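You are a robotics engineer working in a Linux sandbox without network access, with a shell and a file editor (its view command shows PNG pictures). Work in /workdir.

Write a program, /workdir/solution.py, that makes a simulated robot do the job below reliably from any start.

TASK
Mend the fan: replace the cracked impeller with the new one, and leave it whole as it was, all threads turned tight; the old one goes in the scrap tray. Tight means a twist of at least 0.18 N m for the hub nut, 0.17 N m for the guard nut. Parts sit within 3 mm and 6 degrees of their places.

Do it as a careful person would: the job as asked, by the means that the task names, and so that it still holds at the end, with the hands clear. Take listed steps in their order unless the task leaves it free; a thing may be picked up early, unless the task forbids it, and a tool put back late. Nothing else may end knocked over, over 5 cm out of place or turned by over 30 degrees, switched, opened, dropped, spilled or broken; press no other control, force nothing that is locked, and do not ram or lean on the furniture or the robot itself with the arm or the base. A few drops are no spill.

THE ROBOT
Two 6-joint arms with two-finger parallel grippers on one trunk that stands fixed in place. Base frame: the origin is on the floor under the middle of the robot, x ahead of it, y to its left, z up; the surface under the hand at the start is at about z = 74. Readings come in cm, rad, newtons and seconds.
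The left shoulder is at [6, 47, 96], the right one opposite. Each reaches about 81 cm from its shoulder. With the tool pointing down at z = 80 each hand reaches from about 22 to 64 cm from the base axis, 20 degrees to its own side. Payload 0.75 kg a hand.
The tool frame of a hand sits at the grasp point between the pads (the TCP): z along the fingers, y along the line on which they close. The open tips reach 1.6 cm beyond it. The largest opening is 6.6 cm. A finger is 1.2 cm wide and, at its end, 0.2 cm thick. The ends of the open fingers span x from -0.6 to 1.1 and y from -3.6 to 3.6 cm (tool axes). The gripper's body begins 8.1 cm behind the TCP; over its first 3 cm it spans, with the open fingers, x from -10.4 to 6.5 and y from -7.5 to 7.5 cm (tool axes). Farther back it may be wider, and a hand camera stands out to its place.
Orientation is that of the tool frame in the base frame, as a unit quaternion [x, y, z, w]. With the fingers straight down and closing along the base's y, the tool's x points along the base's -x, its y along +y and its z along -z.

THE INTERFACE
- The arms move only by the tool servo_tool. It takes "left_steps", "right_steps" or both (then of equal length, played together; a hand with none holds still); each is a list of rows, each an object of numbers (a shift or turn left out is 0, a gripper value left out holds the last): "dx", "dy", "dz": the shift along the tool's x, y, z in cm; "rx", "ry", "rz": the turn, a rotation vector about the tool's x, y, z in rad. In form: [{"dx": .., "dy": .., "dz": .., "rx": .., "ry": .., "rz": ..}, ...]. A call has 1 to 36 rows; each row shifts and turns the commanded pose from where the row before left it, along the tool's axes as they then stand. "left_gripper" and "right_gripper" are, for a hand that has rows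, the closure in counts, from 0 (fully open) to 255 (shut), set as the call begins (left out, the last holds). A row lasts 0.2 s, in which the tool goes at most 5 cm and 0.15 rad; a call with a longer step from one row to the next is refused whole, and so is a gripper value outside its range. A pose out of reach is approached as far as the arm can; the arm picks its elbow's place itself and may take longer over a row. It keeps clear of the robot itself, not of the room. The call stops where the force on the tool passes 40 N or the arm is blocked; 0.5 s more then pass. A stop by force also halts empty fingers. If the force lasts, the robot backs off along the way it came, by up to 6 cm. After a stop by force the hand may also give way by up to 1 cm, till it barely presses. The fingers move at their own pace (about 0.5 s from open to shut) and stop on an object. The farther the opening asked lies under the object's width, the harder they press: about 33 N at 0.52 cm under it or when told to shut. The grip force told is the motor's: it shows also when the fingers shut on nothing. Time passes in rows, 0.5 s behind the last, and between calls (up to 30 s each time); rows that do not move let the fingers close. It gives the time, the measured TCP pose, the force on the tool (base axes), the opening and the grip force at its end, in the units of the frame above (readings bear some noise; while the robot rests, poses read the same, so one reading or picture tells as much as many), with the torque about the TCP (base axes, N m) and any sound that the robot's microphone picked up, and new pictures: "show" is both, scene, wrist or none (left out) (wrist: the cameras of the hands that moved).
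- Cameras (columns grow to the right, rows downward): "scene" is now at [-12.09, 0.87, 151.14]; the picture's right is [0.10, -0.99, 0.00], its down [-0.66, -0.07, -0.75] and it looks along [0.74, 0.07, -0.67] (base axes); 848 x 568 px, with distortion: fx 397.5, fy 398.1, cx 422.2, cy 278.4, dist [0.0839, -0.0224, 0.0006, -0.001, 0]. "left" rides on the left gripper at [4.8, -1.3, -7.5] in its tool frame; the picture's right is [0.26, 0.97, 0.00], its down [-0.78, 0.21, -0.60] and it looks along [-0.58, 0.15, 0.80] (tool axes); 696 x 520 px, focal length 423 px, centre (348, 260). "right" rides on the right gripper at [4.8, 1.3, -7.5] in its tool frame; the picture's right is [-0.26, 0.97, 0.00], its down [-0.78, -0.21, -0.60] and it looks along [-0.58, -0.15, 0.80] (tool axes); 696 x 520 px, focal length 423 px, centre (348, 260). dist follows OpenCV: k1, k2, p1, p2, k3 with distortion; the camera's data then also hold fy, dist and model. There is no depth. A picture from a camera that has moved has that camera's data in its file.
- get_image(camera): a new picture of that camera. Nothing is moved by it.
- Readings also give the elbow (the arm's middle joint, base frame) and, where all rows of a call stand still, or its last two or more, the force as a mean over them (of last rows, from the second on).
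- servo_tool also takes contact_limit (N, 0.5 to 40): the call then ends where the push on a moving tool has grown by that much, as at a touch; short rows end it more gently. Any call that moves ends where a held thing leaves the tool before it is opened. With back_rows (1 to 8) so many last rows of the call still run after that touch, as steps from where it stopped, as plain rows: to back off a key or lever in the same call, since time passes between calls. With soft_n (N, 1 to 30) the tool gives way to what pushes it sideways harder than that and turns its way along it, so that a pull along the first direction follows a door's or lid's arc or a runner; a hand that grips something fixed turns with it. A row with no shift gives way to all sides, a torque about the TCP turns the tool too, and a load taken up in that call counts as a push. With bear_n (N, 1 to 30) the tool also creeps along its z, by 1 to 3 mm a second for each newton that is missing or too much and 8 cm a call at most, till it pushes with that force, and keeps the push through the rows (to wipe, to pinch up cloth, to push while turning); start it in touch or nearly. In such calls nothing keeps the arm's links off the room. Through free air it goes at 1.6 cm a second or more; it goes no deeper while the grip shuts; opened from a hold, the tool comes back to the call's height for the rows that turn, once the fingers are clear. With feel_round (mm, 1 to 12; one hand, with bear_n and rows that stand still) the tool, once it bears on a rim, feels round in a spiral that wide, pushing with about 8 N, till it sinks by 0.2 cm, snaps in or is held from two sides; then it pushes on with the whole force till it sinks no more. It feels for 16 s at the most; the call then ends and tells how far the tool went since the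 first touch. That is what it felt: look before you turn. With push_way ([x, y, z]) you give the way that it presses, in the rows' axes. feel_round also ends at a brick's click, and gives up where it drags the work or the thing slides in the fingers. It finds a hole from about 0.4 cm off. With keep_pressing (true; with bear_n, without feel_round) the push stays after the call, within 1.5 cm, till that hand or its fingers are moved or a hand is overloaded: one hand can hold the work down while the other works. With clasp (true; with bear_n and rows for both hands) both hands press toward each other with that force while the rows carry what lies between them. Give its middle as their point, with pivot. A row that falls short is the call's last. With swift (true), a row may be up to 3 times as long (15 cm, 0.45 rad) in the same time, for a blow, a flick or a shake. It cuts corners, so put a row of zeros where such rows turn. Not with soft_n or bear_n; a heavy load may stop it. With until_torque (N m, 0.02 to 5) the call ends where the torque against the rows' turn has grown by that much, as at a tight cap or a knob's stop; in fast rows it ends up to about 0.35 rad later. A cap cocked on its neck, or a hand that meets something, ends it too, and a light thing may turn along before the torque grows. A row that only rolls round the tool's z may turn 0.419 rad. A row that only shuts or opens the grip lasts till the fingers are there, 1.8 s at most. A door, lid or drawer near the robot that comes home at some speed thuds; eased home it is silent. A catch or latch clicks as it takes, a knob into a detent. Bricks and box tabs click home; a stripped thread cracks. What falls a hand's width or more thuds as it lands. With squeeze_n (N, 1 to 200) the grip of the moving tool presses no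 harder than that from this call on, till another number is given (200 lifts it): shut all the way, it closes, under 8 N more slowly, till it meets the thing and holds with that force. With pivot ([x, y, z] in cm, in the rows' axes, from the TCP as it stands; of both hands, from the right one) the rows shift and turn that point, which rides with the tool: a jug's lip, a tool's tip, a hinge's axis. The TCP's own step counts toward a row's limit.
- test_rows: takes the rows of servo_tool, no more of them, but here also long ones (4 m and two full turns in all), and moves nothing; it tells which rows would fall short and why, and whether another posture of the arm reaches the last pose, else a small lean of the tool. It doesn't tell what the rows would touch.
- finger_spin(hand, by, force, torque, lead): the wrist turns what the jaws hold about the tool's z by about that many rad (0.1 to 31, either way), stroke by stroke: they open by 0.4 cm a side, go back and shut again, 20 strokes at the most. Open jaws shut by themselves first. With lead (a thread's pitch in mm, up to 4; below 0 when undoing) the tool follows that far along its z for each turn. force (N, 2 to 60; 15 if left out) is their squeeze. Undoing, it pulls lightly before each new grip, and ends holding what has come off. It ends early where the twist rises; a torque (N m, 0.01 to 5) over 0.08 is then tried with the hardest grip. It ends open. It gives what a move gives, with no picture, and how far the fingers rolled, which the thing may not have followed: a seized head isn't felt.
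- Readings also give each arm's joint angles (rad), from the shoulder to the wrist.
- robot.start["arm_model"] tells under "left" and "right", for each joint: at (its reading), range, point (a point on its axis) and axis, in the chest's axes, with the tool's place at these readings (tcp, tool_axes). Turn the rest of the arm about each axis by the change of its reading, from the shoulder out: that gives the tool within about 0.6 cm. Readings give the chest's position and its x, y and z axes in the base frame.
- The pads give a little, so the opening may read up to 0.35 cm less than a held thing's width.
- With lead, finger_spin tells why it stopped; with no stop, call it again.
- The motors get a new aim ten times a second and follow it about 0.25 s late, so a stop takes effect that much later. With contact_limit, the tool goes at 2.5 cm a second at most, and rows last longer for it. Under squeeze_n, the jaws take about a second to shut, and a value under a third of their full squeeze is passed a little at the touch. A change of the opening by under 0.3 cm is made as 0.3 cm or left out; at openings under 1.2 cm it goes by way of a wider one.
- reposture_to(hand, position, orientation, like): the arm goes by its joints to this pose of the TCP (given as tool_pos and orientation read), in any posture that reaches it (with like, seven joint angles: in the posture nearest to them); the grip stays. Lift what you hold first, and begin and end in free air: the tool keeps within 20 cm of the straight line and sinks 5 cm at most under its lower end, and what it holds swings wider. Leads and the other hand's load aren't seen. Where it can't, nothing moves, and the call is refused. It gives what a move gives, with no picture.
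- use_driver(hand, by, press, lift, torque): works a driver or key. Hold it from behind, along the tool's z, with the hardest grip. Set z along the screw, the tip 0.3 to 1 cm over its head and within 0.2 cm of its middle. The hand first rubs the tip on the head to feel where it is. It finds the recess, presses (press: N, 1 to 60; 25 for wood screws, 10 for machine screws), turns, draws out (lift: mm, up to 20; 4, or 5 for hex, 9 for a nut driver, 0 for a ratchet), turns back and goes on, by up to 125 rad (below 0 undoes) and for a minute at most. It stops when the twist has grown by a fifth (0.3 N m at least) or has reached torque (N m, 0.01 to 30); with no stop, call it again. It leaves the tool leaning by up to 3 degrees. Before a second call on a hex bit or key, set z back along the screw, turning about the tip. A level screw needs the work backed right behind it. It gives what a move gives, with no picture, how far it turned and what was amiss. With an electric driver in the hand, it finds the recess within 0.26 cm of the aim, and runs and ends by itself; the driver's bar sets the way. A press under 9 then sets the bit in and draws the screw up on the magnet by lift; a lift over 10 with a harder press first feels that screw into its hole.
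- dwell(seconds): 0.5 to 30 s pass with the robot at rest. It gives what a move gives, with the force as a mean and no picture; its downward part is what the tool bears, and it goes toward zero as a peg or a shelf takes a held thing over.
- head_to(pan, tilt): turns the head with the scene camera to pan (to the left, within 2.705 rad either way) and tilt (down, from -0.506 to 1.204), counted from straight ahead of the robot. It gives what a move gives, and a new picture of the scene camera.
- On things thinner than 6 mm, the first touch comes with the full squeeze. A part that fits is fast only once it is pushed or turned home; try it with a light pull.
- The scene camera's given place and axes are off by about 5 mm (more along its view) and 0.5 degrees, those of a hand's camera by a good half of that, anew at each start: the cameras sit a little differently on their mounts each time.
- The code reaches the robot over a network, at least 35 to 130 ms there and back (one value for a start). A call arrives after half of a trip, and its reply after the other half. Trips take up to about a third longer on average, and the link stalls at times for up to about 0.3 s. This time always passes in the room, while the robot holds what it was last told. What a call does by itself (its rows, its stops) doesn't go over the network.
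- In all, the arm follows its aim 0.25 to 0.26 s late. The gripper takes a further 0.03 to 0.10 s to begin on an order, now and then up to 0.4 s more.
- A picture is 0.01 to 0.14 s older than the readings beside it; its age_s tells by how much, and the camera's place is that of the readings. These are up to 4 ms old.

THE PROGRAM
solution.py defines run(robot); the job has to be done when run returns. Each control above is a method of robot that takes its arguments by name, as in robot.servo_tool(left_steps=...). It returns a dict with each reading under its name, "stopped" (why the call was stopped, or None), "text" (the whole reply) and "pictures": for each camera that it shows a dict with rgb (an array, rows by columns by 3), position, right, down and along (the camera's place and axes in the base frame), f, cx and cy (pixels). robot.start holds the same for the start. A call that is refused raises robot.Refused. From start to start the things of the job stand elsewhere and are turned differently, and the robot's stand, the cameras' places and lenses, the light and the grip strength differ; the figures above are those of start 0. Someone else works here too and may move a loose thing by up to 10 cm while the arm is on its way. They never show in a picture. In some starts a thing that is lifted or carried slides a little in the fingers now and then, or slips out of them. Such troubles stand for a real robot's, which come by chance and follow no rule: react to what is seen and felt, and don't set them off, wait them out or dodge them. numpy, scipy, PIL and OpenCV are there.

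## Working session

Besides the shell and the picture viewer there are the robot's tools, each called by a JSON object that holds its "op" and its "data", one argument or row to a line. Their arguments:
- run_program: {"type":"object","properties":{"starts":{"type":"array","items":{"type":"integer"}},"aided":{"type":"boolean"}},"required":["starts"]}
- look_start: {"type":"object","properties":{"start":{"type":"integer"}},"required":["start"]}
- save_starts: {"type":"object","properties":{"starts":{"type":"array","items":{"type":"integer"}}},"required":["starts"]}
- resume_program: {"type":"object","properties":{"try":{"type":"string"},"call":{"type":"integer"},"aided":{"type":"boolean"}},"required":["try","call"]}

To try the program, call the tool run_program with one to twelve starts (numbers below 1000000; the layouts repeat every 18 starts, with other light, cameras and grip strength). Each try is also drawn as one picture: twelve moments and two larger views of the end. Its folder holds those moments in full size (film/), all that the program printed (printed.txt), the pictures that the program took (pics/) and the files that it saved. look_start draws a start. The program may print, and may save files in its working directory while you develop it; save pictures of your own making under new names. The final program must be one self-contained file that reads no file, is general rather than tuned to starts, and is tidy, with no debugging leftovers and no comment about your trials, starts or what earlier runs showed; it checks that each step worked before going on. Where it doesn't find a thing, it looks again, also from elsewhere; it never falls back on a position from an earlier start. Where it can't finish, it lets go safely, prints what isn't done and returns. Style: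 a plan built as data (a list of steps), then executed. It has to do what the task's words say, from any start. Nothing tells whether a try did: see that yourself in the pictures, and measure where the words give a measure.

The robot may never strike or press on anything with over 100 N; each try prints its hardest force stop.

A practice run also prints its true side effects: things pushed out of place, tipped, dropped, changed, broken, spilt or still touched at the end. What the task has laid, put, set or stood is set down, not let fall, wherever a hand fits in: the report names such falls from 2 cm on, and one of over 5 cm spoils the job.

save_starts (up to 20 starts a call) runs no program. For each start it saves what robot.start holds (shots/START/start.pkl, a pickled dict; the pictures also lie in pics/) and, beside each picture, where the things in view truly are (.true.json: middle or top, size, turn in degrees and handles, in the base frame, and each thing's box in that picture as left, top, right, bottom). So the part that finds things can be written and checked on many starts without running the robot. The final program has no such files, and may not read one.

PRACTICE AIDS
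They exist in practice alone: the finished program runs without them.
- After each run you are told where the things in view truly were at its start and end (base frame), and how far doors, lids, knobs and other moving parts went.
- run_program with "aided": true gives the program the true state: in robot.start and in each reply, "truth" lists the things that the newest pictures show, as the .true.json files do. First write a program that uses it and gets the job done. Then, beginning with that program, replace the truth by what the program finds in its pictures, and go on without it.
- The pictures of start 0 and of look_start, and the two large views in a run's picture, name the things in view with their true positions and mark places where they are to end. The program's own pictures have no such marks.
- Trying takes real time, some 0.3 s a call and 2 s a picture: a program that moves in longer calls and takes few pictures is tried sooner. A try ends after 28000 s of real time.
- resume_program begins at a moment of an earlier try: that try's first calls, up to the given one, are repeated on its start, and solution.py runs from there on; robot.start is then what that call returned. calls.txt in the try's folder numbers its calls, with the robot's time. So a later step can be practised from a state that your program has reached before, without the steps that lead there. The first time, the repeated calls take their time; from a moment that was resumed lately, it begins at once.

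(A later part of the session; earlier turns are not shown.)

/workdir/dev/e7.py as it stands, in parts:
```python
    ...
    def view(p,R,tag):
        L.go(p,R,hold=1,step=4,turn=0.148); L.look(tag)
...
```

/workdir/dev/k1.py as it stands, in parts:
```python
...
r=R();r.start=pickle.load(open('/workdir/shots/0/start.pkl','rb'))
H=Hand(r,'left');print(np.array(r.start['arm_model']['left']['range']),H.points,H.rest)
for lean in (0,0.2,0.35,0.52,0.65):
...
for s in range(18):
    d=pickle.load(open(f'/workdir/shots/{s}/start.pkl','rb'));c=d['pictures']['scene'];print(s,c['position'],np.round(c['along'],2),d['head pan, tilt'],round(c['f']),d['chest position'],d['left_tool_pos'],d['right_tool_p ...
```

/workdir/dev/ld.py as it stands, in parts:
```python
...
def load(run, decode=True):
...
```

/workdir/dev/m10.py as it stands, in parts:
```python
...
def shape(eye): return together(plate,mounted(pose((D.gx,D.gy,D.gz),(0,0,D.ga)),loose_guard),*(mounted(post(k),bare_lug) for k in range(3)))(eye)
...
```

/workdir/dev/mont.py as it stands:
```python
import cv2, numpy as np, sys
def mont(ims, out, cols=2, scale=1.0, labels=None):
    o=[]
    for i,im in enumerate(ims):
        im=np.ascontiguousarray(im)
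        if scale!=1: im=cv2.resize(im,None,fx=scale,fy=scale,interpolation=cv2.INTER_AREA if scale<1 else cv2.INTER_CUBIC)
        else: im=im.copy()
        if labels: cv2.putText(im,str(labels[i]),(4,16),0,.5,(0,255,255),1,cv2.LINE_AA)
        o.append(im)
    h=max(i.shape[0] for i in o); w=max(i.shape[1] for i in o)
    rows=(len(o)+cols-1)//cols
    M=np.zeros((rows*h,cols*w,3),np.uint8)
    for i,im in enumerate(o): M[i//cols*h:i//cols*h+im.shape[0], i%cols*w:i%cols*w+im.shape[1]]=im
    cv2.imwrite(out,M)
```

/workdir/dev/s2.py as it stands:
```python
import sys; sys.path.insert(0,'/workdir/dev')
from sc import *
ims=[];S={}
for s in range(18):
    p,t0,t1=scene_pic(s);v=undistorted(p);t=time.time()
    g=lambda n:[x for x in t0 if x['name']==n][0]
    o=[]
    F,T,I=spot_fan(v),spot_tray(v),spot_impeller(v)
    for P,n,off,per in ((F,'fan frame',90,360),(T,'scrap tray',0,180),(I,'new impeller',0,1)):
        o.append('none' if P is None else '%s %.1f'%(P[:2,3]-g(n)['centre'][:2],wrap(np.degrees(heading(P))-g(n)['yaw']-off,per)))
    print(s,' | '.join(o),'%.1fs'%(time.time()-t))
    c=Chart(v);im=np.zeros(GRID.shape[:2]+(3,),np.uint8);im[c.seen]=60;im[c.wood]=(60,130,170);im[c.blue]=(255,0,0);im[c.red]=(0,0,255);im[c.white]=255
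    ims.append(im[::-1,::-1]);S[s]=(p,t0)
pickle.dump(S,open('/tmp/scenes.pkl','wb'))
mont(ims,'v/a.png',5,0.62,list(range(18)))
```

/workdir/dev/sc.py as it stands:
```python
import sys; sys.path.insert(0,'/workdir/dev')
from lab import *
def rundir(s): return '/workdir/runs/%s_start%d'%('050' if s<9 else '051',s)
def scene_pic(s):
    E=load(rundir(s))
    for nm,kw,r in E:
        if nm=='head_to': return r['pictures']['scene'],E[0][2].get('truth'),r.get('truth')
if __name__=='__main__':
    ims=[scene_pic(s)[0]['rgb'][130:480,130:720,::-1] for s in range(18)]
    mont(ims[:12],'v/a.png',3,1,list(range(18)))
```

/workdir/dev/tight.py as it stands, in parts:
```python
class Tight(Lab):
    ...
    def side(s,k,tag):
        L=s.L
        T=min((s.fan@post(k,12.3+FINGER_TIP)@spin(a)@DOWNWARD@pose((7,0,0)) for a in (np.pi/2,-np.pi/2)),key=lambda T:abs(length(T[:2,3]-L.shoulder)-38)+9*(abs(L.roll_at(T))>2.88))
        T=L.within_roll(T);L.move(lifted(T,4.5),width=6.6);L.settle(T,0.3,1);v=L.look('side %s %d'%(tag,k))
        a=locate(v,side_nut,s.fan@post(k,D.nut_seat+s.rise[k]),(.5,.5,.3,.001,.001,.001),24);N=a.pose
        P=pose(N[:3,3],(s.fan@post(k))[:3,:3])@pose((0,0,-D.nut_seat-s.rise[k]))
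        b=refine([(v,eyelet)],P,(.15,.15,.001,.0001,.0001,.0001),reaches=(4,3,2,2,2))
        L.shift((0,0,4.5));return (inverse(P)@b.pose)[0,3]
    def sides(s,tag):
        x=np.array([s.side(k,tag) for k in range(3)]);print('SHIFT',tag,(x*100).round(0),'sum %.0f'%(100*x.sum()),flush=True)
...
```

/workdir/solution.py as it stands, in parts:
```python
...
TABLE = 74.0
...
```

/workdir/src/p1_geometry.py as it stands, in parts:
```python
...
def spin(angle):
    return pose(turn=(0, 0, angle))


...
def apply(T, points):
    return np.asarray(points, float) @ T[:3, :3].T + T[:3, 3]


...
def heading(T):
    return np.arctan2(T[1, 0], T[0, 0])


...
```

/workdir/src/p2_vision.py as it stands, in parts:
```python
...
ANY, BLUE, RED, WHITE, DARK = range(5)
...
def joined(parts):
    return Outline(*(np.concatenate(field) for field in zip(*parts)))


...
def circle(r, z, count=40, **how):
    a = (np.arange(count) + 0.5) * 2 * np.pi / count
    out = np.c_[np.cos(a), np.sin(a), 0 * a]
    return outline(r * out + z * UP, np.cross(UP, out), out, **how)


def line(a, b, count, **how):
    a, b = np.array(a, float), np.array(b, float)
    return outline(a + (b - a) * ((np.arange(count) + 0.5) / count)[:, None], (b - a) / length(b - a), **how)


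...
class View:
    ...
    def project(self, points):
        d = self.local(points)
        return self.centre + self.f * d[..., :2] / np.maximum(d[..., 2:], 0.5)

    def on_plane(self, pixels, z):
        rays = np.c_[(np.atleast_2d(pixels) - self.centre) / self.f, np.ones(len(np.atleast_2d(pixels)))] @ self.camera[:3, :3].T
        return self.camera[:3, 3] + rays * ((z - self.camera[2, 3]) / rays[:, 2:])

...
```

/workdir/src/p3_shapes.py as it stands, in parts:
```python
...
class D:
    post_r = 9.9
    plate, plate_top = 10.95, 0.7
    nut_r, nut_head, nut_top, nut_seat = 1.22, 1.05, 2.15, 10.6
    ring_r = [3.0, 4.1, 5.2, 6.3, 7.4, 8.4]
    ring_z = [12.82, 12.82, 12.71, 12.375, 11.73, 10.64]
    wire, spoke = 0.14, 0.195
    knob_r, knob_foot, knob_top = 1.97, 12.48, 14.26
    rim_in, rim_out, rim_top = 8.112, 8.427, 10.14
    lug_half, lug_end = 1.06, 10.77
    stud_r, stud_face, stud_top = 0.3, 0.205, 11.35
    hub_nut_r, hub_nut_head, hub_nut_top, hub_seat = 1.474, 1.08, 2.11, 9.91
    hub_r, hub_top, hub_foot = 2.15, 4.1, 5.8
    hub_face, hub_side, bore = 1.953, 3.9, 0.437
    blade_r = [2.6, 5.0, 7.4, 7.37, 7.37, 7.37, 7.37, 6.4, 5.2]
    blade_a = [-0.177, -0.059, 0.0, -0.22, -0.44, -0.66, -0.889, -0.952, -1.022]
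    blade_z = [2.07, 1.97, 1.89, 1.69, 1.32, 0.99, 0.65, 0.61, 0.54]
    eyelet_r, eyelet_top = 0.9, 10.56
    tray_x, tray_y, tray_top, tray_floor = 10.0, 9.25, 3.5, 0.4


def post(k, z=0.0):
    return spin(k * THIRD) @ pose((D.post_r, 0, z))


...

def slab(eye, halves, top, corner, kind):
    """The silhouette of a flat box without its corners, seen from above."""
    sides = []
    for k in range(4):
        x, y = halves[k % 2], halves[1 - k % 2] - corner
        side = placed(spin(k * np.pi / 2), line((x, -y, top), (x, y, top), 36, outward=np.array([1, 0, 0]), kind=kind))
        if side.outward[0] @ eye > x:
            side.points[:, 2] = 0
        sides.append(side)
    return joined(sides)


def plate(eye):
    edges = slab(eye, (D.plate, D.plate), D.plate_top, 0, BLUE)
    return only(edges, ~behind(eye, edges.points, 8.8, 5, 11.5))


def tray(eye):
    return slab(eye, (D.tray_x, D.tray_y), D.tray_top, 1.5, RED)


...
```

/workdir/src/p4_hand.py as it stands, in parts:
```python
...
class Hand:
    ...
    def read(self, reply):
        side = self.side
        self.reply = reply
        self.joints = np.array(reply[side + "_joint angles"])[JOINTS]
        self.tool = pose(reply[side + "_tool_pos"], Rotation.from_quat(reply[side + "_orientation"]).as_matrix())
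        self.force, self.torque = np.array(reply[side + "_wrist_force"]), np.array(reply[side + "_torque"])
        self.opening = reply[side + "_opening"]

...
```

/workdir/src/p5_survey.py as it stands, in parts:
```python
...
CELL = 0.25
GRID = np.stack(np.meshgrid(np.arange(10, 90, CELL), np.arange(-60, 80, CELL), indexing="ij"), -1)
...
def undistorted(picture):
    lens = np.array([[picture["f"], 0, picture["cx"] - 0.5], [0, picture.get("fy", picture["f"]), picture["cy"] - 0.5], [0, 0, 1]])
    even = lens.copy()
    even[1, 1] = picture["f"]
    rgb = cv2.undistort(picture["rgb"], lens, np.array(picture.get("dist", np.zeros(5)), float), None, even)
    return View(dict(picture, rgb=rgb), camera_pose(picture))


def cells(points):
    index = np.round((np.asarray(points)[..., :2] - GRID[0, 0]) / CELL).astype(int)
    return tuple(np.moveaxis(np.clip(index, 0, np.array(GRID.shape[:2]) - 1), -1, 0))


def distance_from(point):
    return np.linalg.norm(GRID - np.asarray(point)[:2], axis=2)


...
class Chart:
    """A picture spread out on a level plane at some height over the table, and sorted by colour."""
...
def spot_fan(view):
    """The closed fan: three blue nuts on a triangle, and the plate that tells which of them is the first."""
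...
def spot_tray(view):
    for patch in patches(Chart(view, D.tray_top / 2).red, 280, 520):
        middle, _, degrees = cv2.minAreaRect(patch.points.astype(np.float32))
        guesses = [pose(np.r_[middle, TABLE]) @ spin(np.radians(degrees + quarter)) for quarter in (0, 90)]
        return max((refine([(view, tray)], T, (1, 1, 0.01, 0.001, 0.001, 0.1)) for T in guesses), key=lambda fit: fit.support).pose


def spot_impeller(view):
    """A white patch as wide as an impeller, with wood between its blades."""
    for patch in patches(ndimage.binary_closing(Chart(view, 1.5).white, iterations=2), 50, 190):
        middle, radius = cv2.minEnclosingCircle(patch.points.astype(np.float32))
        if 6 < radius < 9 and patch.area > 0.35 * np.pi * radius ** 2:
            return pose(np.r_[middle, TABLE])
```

View /workdir/v/a.png

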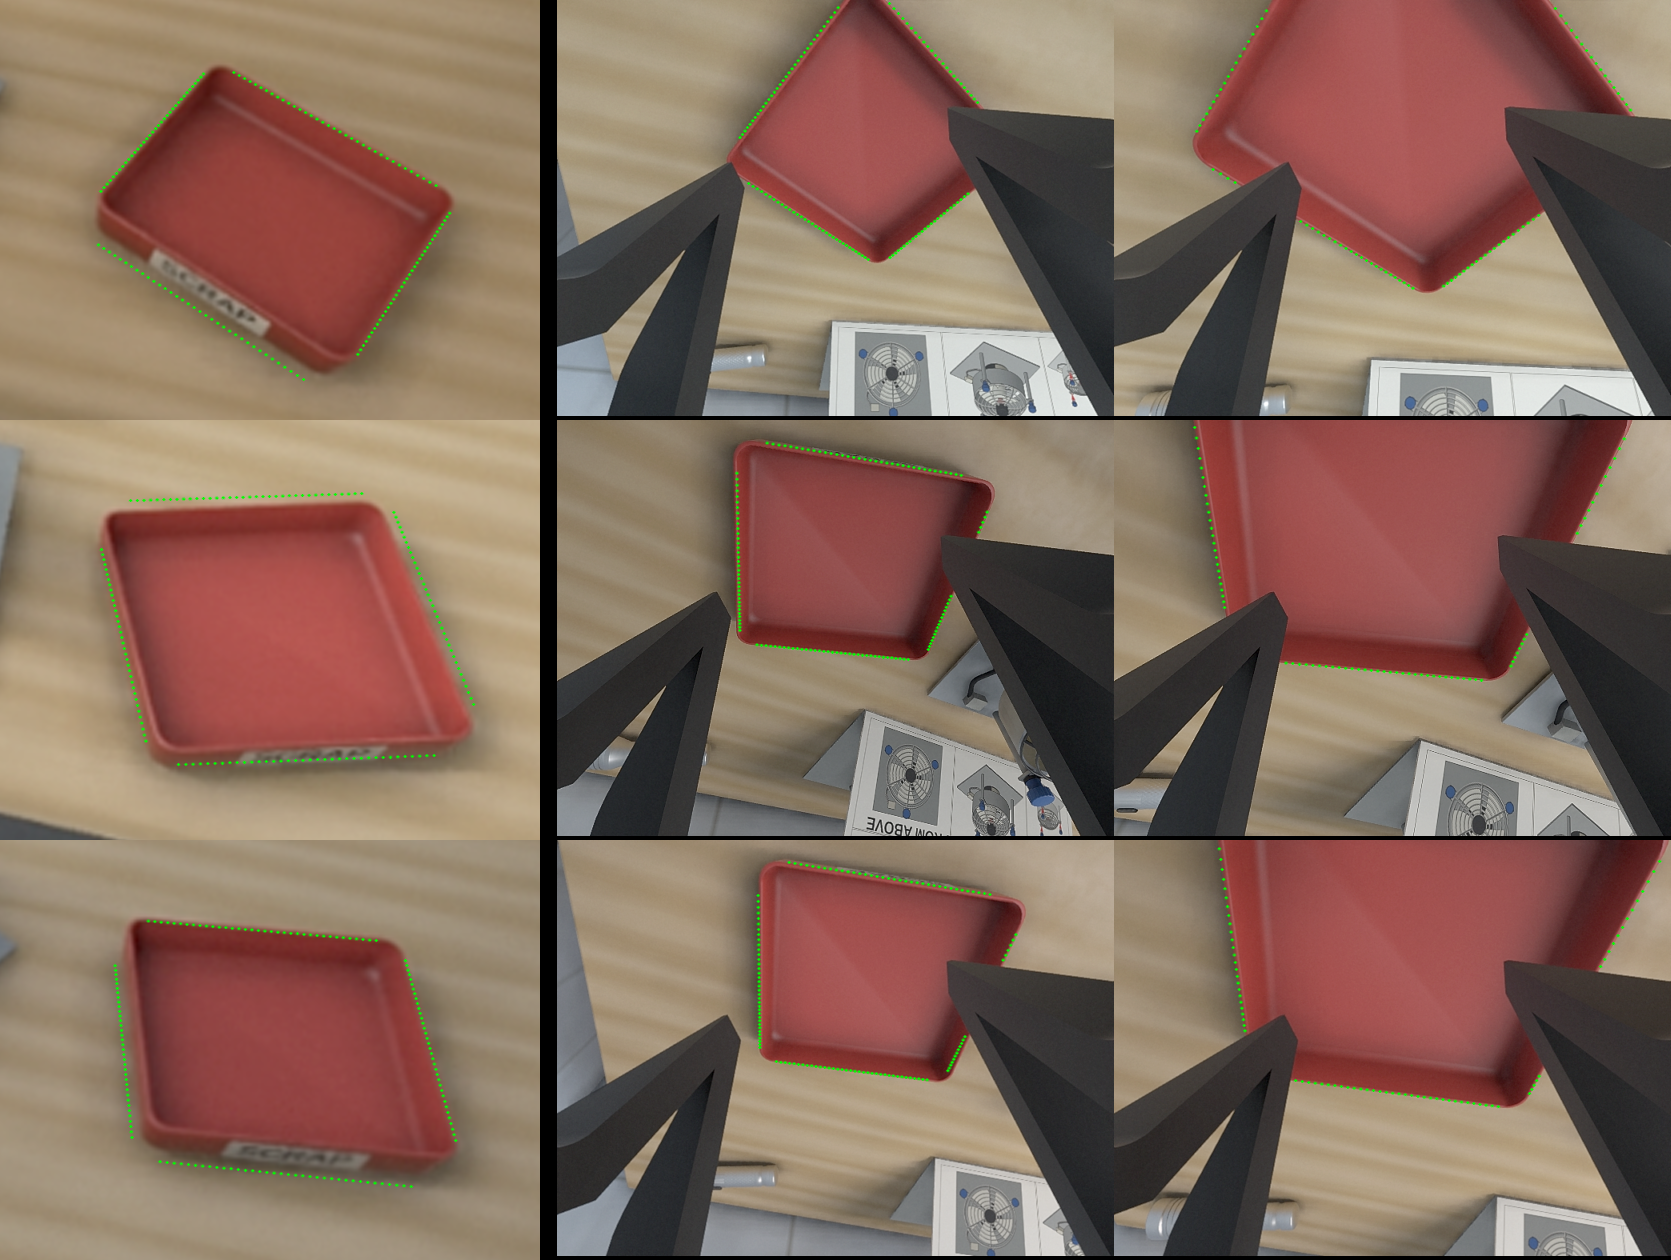

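```bash
cd /workdir && python3 - <<'EOF'
p='/workdir/src/p3_shapes.py'
s=open(p).read()
s=s.replace("def slab(eye, halves, top, corner, kind):","def slab(eye, halves, foot, top, corner, kind):").replace("            side.points[:, 2] = 0\n        sides.append(side)\n    return joined(sides)","            side.points[:, 2] = foot\n        sides.append(side)\n    return joined(sides)")
s=s.replace("(D.plate, D.plate), D.plate_top, 0, BLUE)","(D.plate, D.plate), 0, D.plate_top, 0, BLUE)").replace("(D.tray_x, D.tray_y), D.tray_top, 1.5, RED)","(D.tray_x, D.tray_y), D.tray_belly, D.tray_top, 1.5, RED)")
s=s.replace("tray_x, tray_y, tray_top, tray_floor = 10.0, 9.25, 3.5, 0.4","tray_x, tray_y, tray_floor, tray_belly, tray_top = 9.95, 9.2, 0.4, 1.3, 3.45")
open(p,'w').write(s)
p='/workdir/src/p5_survey.py'
s=open(p).read()
s=s.replace("Chart(view, D.tray_top / 2).red","Chart(view, D.tray_top - 1).red")
open(p,'w').write(s)
EOF
python3 dev/s2.py | cut -d'|' -f2 | tr '\n' ';'
cat > dev/s4.py <<'EOF'
import sys; sys.path.insert(0,'/workdir/dev')
from sc import *
S=pickle.load(open('/tmp/scenes.pkl','rb'))
LS,RS=np.array([6,47.]),np.array([6,-47.])
def covered(view,points):
    c=np.zeros(GRID.shape[:2],np.uint8)
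    xy=view.on_plane(view.project(points),TABLE)
    cv2.fillConvexPoly(c,cv2.convexHull(np.array(cells(xy)[::-1]).T.astype(np.int32)),1);return c>0
ims=[]
for s in range(18):
    v=undistorted(S[s][0]);F,I=spot_fan(v),spot_impeller(v);c=Chart(v)
    corners=np.array([(x,y,0) for x in(-1,1) for y in (-1,1)])*D.plate
    sil=covered(v,apply(F,corners))|covered(v,apply(F,np.r_[circle(9.2,0).points,circle(9.2,12).points,circle(3,14.3).points]))
    for k in range(3): sil|=covered(v,apply(F@post(k),np.r_[circle(1.4,0).points,circle(1.4,13).points]))
    sil=ndimage.binary_dilation(sil,iterations=5)
    idx=ndimage.distance_transform_edt(sil,return_distances=False,return_indices=True)
    free=ndimage.binary_closing(c.wood,iterations=2)[tuple(idx)]
    room=ndimage.distance_transform_edt(free)*CELL
    rim=np.concatenate([apply(spin(k*np.pi/2),line((D.plate,-D.plate,0),(D.plate,D.plate,0),12).points) for k in range(4)]+[corners])
    rim=apply(F,rim)[:,:2];nuts=np.array([(F@post(k))[:2,3] for k in range(3)])
    sh=np.stack(np.meshgrid(*[np.arange(-20,20.1,0.5)]*2),-1).reshape(-1,2)
    slide=-4.5*(F@post(2))[:2,0]
    def clear(d): return room[cells(rim+d[:,None])].min(1)
    rl=np.linalg.norm(nuts+sh[:,None]-LS,axis=2).max(1);rr=np.linalg.norm(F[:2,3]+sh-RS,axis=1)
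    out=[]
    for sl in (slide,0*slide):
        cl=np.min([clear(sh*t) for t in (.5,1)]+[clear(sh+sl)],0)
        cost=np.linalg.norm(sh,axis=1)+10*np.maximum(rl-55,0)+(0 if sl.any() else 1)*(1.5*np.maximum(rr-63,0)+10*np.maximum(rr-69,0))+10*np.maximum(1.5-cl,0)
        i=cost.argmin();out.append(i);print(s,F[:2,3],'%.0f'%np.degrees(heading(F)),'shift',sh[i],'L %.1f R %.1f clear %.1f'%(rl[i],rr[i],cl[i]),end=' | ')
    C=F[:2,3]+sh[i];im=np.dstack([np.clip(room*15+60*free,0,255)]*3).astype(np.uint8)
    pl=np.zeros(GRID.shape[:2],np.uint8);cv2.fillConvexPoly(pl,cv2.convexHull(np.array(cells(rim+sh[i])[::-1]).T.astype(np.int32)),1)
    im[pl>0]=(255,100,0)
    for p in rim+sh[out[0]]+slide: cv2.circle(im,tuple(int(x) for x in cells(p)[::-1]),2,(0,255,255),-1)
    room2=ndimage.distance_transform_edt(free&(pl==0))*CELL
    reach=distance_from(LS);ok=(reach<57)&(reach>24)
    g=np.unravel_index((room2*ok).argmax(),ok.shape);print('guard room %.1f'%room2[g],GRID[g]);cv2.circle(im,(int(g[1]),int(g[0])),44,(0,255,0),2)
    im[(np.abs(reach-57)<.15)]=(0,0,255)
    ims.append(im[::-1,::-1])
mont(ims,'v/a.png',5,0.62,list(range(18)))
EOF
python3 dev/s4.py
```

```text
 [-0.29  1.02] 0.4 ; [ 1.06 -1.25] -0.6 ; [-1.65 -0.36] -0.6 ; [1.68 0.84] -89.2 ; [ 0.35 -0.61] 0.3 ; [-1.33  0.73] 0.5 ; [0.73 0.51] 0.0 ; [1.14 0.48] 89.7 ; [-0.58  0.47] 0.1 ; [0.75 0.16] -0.2 ; [ 0.07 -0.1 ] 0.4 ; [-0.13 -0.09] 0.7 ; [0.03 0.31] -0.1 ; [-0.34 -0.35] -1.4 ; [ 1.52 -0.68] 0.2 ; [0.2 0.6] 0.5 ; [-0.38  0.45] -0.4 ; [0.69 0.32] 0.5 ;0 [46.28 13.2 ] -22 shift [-5.5  4.5] L 55.0 R 73.5 clear 2.2 | 0 [46.28 13.2 ] -22 shift [-8.5  1. ] L 54.9 R 69.0 clear 1.5 | guard room 12.1 [57.75 31.  ]
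1 [43.04 21.66] 18 shift [0. 0.] L 51.5 R 78.0 clear 6.2 | 1 [43.04 21.66] 18 shift [ -4.5 -10.5] L 54.8 R 66.6 clear 1.9 | guard room 16.5 [39.75 40.75]
2 [41.73  5.99] -17 shift [-6.   5.5] L 54.9 R 65.6 clear 1.8 | 2 [41.73  5.99] -17 shift [-6.   5.5] L 54.9 R 65.6 clear 1.8 | guard room 13.8 [34.25 57.25]
3 [40.58 11.31] -0 shift [-5.  0.] L 53.3 R 65.4 clear 1.5 | 3 [40.58 11.31] -0 shift [-5.5 -2.5] L 54.6 R 62.9 clear 1.5 | guard room 18.0 [61.25 60.  ]
4 [42.55  5.61] 19 shift [-5.   4.5] L 55.2 R 65.2 clear 1.4 | 4 [42.55  5.61] 19 shift [-5.   4.5] L 55.2 R 65.2 clear 1.4 | guard room 18.2 [62.5  53.75]
5 [45.18 16.77] -27 shift [-7.   4.5] L 50.9 R 75.5 clear 1.5 | 5 [45.18 16.77] -27 shift [-8.5 -2.5] L 54.3 R 68.5 clear 0.6 | guard room 13.8 [35.25 63.25]
6 [47.8   9.59] -33 shift [-8.   7.5] L 54.9 R 72.5 clear 0.0 | 6 [47.8   9.59] -33 shift [-15.    0.5] L 55.0 R 63.1 clear 0.0 | guard room 18.2 [62.5 54.5]
7 [41.73 10.23] -24 shift [-4.  4.] L 54.9 R 69.0 clear 1.5 | 7 [41.73 10.23] -24 shift [-4.  4.] L 54.9 R 69.0 clear 1.5 | guard room 13.3 [35.25 58.  ]
8 [42.94 17.78] -45 shift [-1.5  1.5] L 54.8 R 75.2 clear 0.0 | 8 [42.94 17.78] -45 shift [-5.5 -3.5] L 55.3 R 68.9 clear 0.8 | guard room 13.0 [34.   42.25]
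9 [40.52 12.03] 28 shift [-1.  1.] L 55.0 R 68.8 clear 0.0 | 9 [40.52 12.03] 28 shift [-2.   0.5] L 54.8 R 67.8 clear 0.5 | guard room 14.8 [56.75 51.5 ]
10 [45.02 23.66] 16 shift [0. 0.] L 52.7 R 80.7 clear 7.2 | 10 [45.02 23.66] 16 shift [ -5.5 -12. ] L 54.7 R 67.6 clear 1.8 | guard room 19.0 [43.25 44.  ]
11 [38.86  4.95] -61 shift [-0.5 10.5] L 54.7 R 70.3 clear 1.8 | 11 [38.86  4.95] -61 shift [-6.5  5.5] L 54.9 R 63.2 clear 0.0 | guard room 20.5 [62.75 45.75]
12 [37.17 11.5 ] -21 shift [-1.  1.] L 54.8 R 66.7 clear 0.0 | 12 [37.17 11.5 ] -21 shift [-3.5 -1.5] L 54.8 R 63.4 clear 0.0 | guard room 16.3 [51.75 62.5 ]
13 [43.81 16.07] -37 shift [-5.  7.] L 50.5 R 77.4 clear 1.0 | 13 [43.81 16.07] -37 shift [-11.5  -6. ] L 54.9 R 62.8 clear 0.0 | guard room 16.0 [38.5 61. ]
14 [43.11  8.93] 3 shift [-4.   3.5] L 54.8 R 68.0 clear 3.2 | 14 [43.11  8.93] 3 shift [-7.  0.] L 54.8 R 63.5 clear 1.5 | guard room 17.9 [62.5 54. ]
15 [35.57  0.19] 2 shift [-2.  6.] L 55.2 R 59.9 clear 0.8 | 15 [35.57  0.19] 2 shift [-1.   7.5] L 54.8 R 61.7 clear 1.8 | guard room 19.8 [58.25 49.  ]
16 [38.43  8.04] 29 shift [0.  4.5] L 54.8 R 67.8 clear 1.8 | 16 [38.43  8.04] 29 shift [0.  4.5] L 54.8 R 67.8 clear 1.8 | guard room 15.5 [37.25 52.5 ]
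17 [47.68 13.35] -30 shift [-6.  6.] L 55.0 R 75.3 clear 2.0 | 17 [47.68 13.35] -30 shift [-15.   -3.5] L 54.9 R 62.8 clear 0.0 | guard room 15.2 [57.75 25.25]
```

View /workdir/v/a.png

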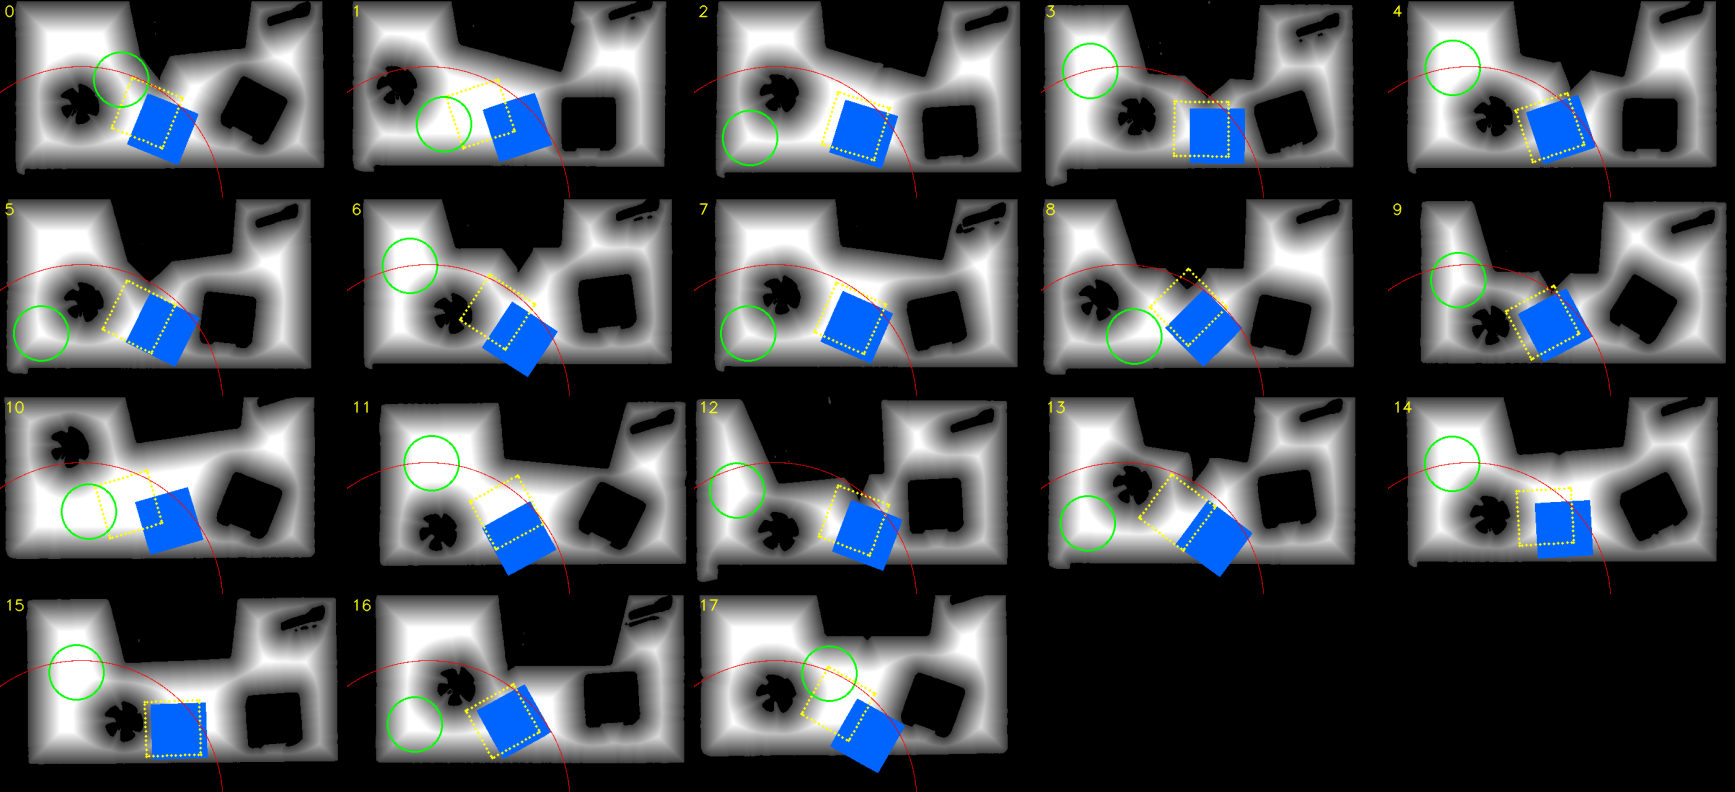

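```bash
cd /workdir && ls runs/050_start6/film | head -20; python3 - <<'EOF'
import cv2,glob,sys
sys.path.insert(0,'dev')
from mont import *
a=[cv2.imread(sorted(glob.glob('runs/%s/film/*'%r))[-k]) for r in ('050_start6','051_start12') for k in (1,2)]
print([x.shape for x in a])
mont(a,'v/a.png',2,0.8)
EOF
```

```text
00_0s.png
01_0s.png
02_6s.png
03_6s.png
04_8s.png
05_8s.png
06_13s.png
07_13s.png
08_22s.png
09_22s.png
10_23s.png
11_23s.png
[(400, 640, 3), (400, 640, 3), (400, 640, 3), (400, 640, 3)]
```

View /workdir/v/a.png

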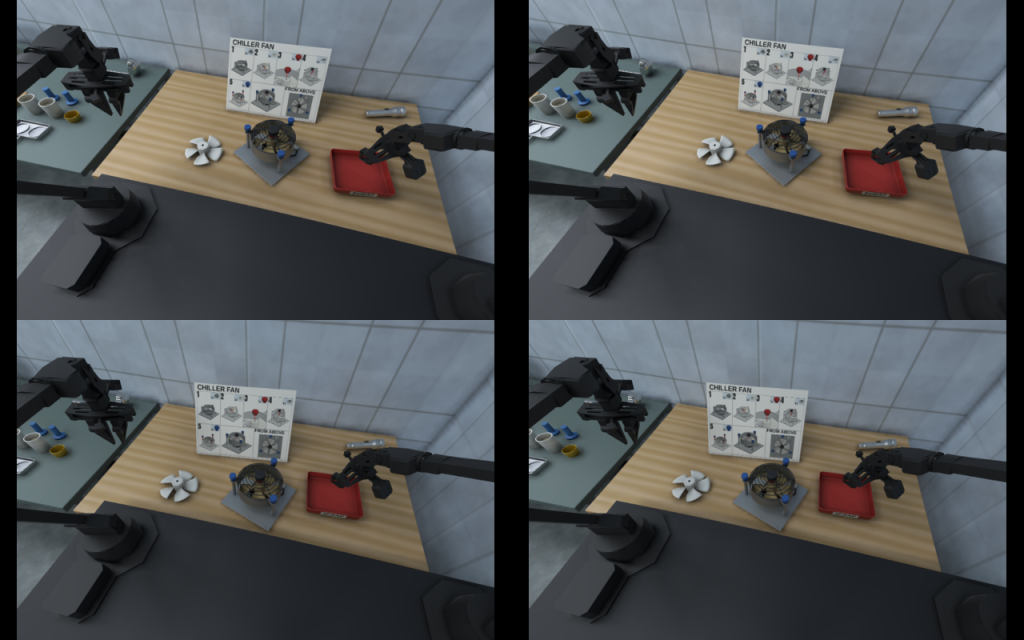

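```bash
cd /workdir && cat > dev/s5.py <<'EOF'
import sys; sys.path.insert(0,'/workdir/dev')
from sc import *
S=pickle.load(open('/tmp/scenes.pkl','rb'))
d=pickle.load(open('shots/10/start.pkl','rb'));print(np.array(d['arm_model']['left']['point'])[:2],d['chest position'])
v=undistorted(S[10][0]);ims=[];k=6
for z in (76,82,88):
    X,Y=np.meshgrid(35-np.arange(50*k)/k,75-np.arange(70*k)/k,indexing='ij')
    im=cv2.remap(v.rgb,v.project(np.stack([X,Y,X*0+z],-1)).astype(np.float32),None,cv2.INTER_LINEAR)
    im=(255*(im[...,::-1]/255.)**.5).astype(np.uint8);p=np.array(d['arm_model']['left']['point'])[0]
    cv2.circle(im,(int((75-p[1])*k),int((35-p[0])*k)),4,(0,255,0),-1)
    for x in (10,15,20,25): cv2.putText(im,'-%d'%x,(380,int((35-x)*k)+4),0,.4,(0,255,255))
    ims.append(im)
mont(ims,'v/a.png',3,1,[76,82,88])
EOF
python3 dev/s5.py
```

```text
[[ 6.   47.   -4.81]
 [ 6.   47.    0.  ]] [-0.0, 0.01, 96.0]
```

View /workdir/v/a.png

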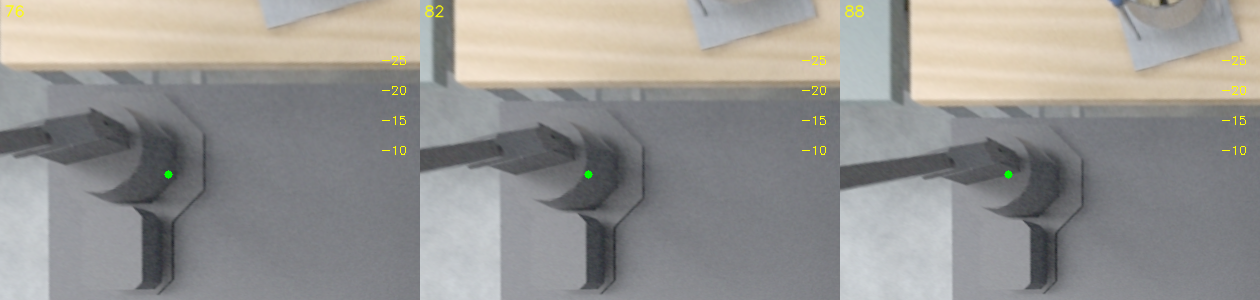

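```bash
cd /workdir && python3 - <<'EOF'
s=open('dev/s4.py').read()
s=s.replace("    room=ndimage.distance_transform_edt(free)*CELL\n","    X=GRID[...,0];fr=np.where(X<27.5,free[cells([27.5,0])[0]][None]&(X>18),free)\n    room=(ndimage.distance_transform_edt(fr)-ndimage.distance_transform_edt(~fr))*CELL\n")
s=s.replace("1.5*np.maximum(rr-63,0)+10*np.maximum(rr-69,0)","2*np.maximum(rr-62,0)+5*np.maximum(rr-67,0)").replace("+10*np.maximum(1.5-cl,0)","+10*np.maximum(1.5-cl,0)+10*np.maximum(32-F[0,3]-sh[:,0],0)")
open('dev/s4.py','w').write(s)
EOF
python3 dev/s4.py
```

```text
0 [46.28 13.2 ] -22 shift [-5.5  4.5] L 55.0 R 73.5 clear 2.2 | 0 [46.28 13.2 ] -22 shift [-12.5  -3. ] L 54.8 R 63.6 clear 1.5 | guard room 12.6 [53.25 28.25]
1 [43.04 21.66] 18 shift [0. 0.] L 51.5 R 78.0 clear 9.5 | 1 [43.04 21.66] 18 shift [ -9.5 -13. ] L 54.4 R 62.1 clear 1.8 | guard room 17.5 [53.5  34.25]
2 [41.73  5.99] -17 shift [-6.   5.5] L 54.9 R 65.6 clear 4.0 | 2 [41.73  5.99] -17 shift [-8.5  3. ] L 55.0 R 62.3 clear 1.5 | guard room 13.8 [34.25 57.25]
3 [40.58 11.31] -0 shift [-5.  0.] L 53.3 R 65.4 clear 1.5 | 3 [40.58 11.31] -0 shift [-6.  -3.5] L 55.0 R 61.8 clear 1.9 | guard room 18.0 [61.25 60.  ]
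4 [42.55  5.61] 19 shift [-6.5  4. ] L 54.8 R 64.1 clear 1.8 | 4 [42.55  5.61] 19 shift [-9.   2.5] L 54.9 R 61.6 clear 1.8 | guard room 18.2 [62.5  53.75]
5 [45.18 16.77] -27 shift [-7.   4.5] L 50.9 R 75.5 clear 1.5 | 5 [45.18 16.77] -27 shift [-11.   -1.5] L 51.8 R 68.3 clear 1.5 | guard room 13.8 [35.25 63.25]
6 [47.8   9.59] -33 shift [-12.5   3. ] L 54.8 R 66.4 clear 2.0 | 6 [47.8   9.59] -33 shift [-13.    2.5] L 54.8 R 65.7 clear 1.8 | guard room 18.2 [62.5 54.5]
7 [41.73 10.23] -24 shift [-4.  4.] L 54.9 R 69.0 clear 3.8 | 7 [41.73 10.23] -24 shift [-7.5  0.5] L 54.9 R 64.3 clear 1.8 | guard room 13.3 [58.25 25.5 ]
8 [42.94 17.78] -45 shift [-7. -4.] L 54.6 R 67.8 clear 1.8 | 8 [42.94 17.78] -45 shift [-8. -5.] L 54.7 R 66.4 clear 1.5 | guard room 13.6 [47.5 35. ]
9 [40.52 12.03] 28 shift [-5.  -1.5] L 54.8 R 64.7 clear 1.5 | 9 [40.52 12.03] 28 shift [-5.5 -2. ] L 54.9 R 64.0 clear 2.2 | guard room 14.8 [56.75 51.5 ]
10 [45.02 23.66] 16 shift [0. 0.] L 52.7 R 80.7 clear 11.3 | 10 [45.02 23.66] 16 shift [-11.  -15.5] L 54.8 R 61.9 clear 2.5 | guard room 19.5 [43.75 41.25]
11 [38.86  4.95] -61 shift [-4.5  7. ] L 54.9 R 65.4 clear 1.5 | 11 [38.86  4.95] -61 shift [-4.5  7. ] L 54.9 R 65.4 clear 1.5 | guard room 20.5 [62.75 45.75]
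12 [37.17 11.5 ] -21 shift [-3.5  8.5] L 47.9 R 72.5 clear 1.5 | 12 [37.17 11.5 ] -21 shift [-4. -2.] L 54.8 R 62.7 clear 0.7 | guard room 16.3 [51.75 62.5 ]
13 [43.81 16.07] -37 shift [-8.  5.] L 49.4 R 74.3 clear 1.5 | 13 [43.81 16.07] -37 shift [-9. -4.] L 54.9 R 65.7 clear 1.5 | guard room 16.0 [38.5 61. ]
14 [43.11  8.93] 3 shift [-4.   3.5] L 54.8 R 68.0 clear 3.2 | 14 [43.11  8.93] 3 shift [-8. -1.] L 54.8 R 62.2 clear 5.5 | guard room 17.9 [62.5 54. ]
15 [35.57  0.19] 2 shift [-3.5  5. ] L 54.9 R 58.3 clear 2.0 | 15 [35.57  0.19] 2 shift [-3.5  5. ] L 54.9 R 58.3 clear 2.8 | guard room 19.8 [58.25 49.  ]
16 [38.43  8.04] 29 shift [-2.  3.] L 54.9 R 65.5 clear 3.5 | 16 [38.43  8.04] 29 shift [-4.  2.] L 54.7 R 63.7 clear 1.5 | guard room 15.5 [37.25 52.5 ]
17 [47.68 13.35] -30 shift [-6.  6.] L 55.0 R 75.3 clear 5.4 | 17 [47.68 13.35] -30 shift [-13.  -1.] L 54.3 R 65.9 clear 1.5 | guard room 14.0 [59. 27.]
```

View /workdir/v/a.png

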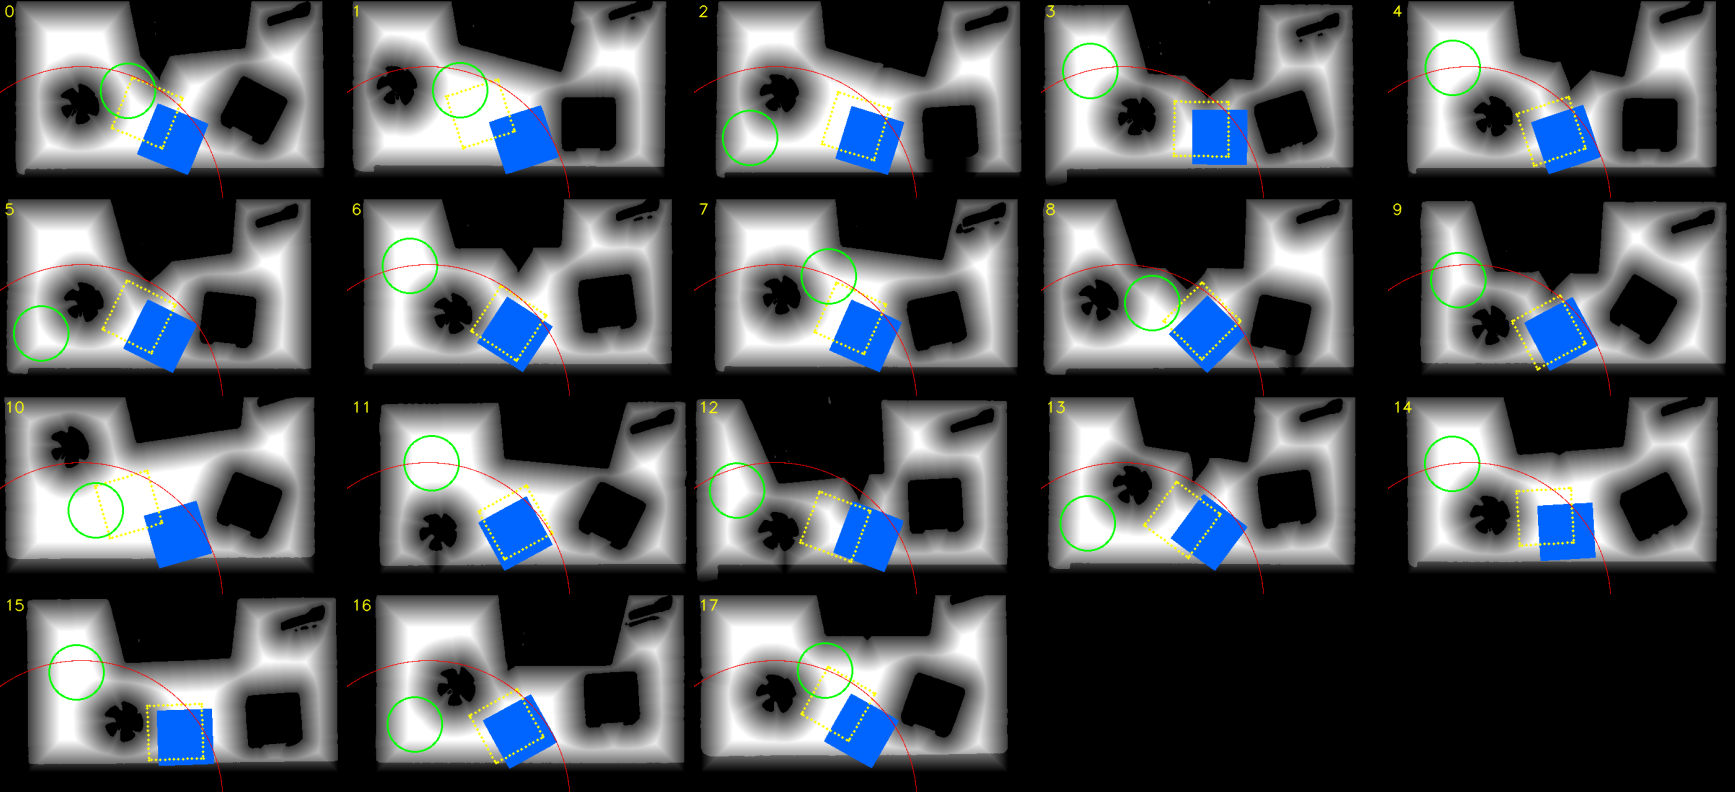

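```bash
cd /workdir && python3 - <<'EOF'
import pickle,numpy as np
d=pickle.load(open('shots/10/start.pkl','rb'))
for s in('left','right'): print(d['arm_model'][s]['range'],d['arm_model'][s]['at'])
EOF
cat runs/041_start10/printed.txt | tail -12; grep -n "left the tool" -r runs/041_start10/calls.txt | head -3; head -30 runs/049_start10/printed.txt | cut -c1-400; head -20 runs/042_start10/printed.txt | cut -c1-200
```

```text
[[-3.05433, 3.05433], [-1.81514, 1.22173], [0.0, 0.0], [0.03491, 3.10669], [-3.05433, 3.05433], [-1.8326, 2.19911], [-3.05433, 3.05433]] [0.66183, -0.05149, 0.00017, 1.48144, 0.00017, 1.73206, 0.65886]
[[-3.05433, 3.05433], [-1.81514, 1.22173], [0.0, 0.0], [0.03491, 3.10669], [-3.05433, 3.05433], [-1.8326, 2.19911], [-3.05433, 3.05433]] [0.98786, 0.67771, 0.0, 0.75904, 0.00122, 1.72875, 0.97826]
Traceback (most recent call last):
  File "solution.py", line 735, in run
    screw(s,guard_nut,L.tool@s.held,3.2,1.3,count=5)
    ~~~~~^^^^^^^^^^^^^^^^^^^^^^^^^^^^^^^^^^^^^^^^^^^
  File "solution.py", line 699, in screw
    else: raise Trouble('not on')
          ^^^^^^^^^^^^^^^^^^^^^^^
<run_path>.Trouble: not on
poke 60 8 0.91 -4.4
TURN 2 70:7 66:6 63:6 60:3 56:7 53:2 50:8 47:4 43:4 40:9 36:9 33:9 30:4 -> 29.0
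2 wanted 29 got 29.0
poke 300 6 1.05 -8.7
SHIFT p300 [ 8. -8.  1.] sum 0
TURN 1 -130:7 -134:4 -137:4 -140:8 -143:11 -147:5 -150:11 -154:2 -156:9 -160:6 -163:6 -167:5 -170:8 -173:4 -177:8 -179:8 -183:6 -186:6 -190:5 -193:4 -196:6 -200:9 -> 161.0
1 wanted 160 got 161.0
poke 180 8 1.01 -11.7
SHIFT p180 [ -2. -14.   2.] sum -15
TURN 0 -17:4 -21:6 -24:6 -28:6 -31:6 -34:6 -38:4 -41:7 -45:6 -48:3 -51:2 -55:7 -58:6 -61:6 -65:4 -68:9 -71:6 -75:4 -78:9 -82:3 -85:3 -88:3 -92:6 -95:10 -98:9 -> -99.0
0 wanted -99 got -99.0
poke 300 8 0.81 -21.3
SHIFT p300 [-2. -6.  2.] sum -6
TURN 1 157:8 154:8 151:9 147:13 144:16 141:13 138:27 134:31 131:38 -> 136.0
1 wanted 130 got 136.0
TURN 0 -102:9 -105:12 -108:16 -111:21 -114:24 -117:30 -> -116.0
0 wanted -118 got -117.0
TURN 2 26:6 23:7 19:11 16:15 13:13 9:23 6:26 -> 6.0
2 wanted 5 got 6.0
SHIFT end [-4. -5.  3.] sum -6
found 0.9722222222087191 [45.   52.08 73.82]
held 0.9583333333133681 [0.01 0.03 3.02] [-0.09  0.01  3.04] 2.31
0.76 277 [-0.54  0.14 -0.43] [-0.3  0.7 -1. ]
stud 0.63 37 [ 0.18  0.   -0.  ]
0.75 223 [-0.04 -0.09 -0.03] [ 0.1 -0.  -0.1]
tool x [ 0.68 -0.73  0.  ]
top [-0.3  -0.42 -0.19] 5.5
  tap [0. 0.] [ 0.08 -0.15] -0.02 4.2 
  tap [0. 0.] [0.07 0.  ] -0.00 0.2 -0.16 7.1 
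hole [0.07 0.  ] [-0.04  0.05 11.  ]
0 stroke [-1.1  1.8  5.1] 0.05
  nut 11.09 [([55.7, 26.9, 86.2], -158.0)]
1 stroke [0.1 0.7 0.3] 0.05
  nut 10.99 [([55.7, 26.9, 86.1], -126.0)]
2 stroke [-1.   0.4  0. ] 0.06
  nut 10.93 [([55.7, 26.9, 86.0], -95.0)]
3 stroke [-2.2  1.3  0.3] 0.07
  nut 10.79 [([55.7, 26.9, 85.9], -64.0)]
4 stroke [-0.5 -0.1  1.4] 0.10
  nut 10.71 [([55.7, 26.9, 85.8], -33.0)]
```

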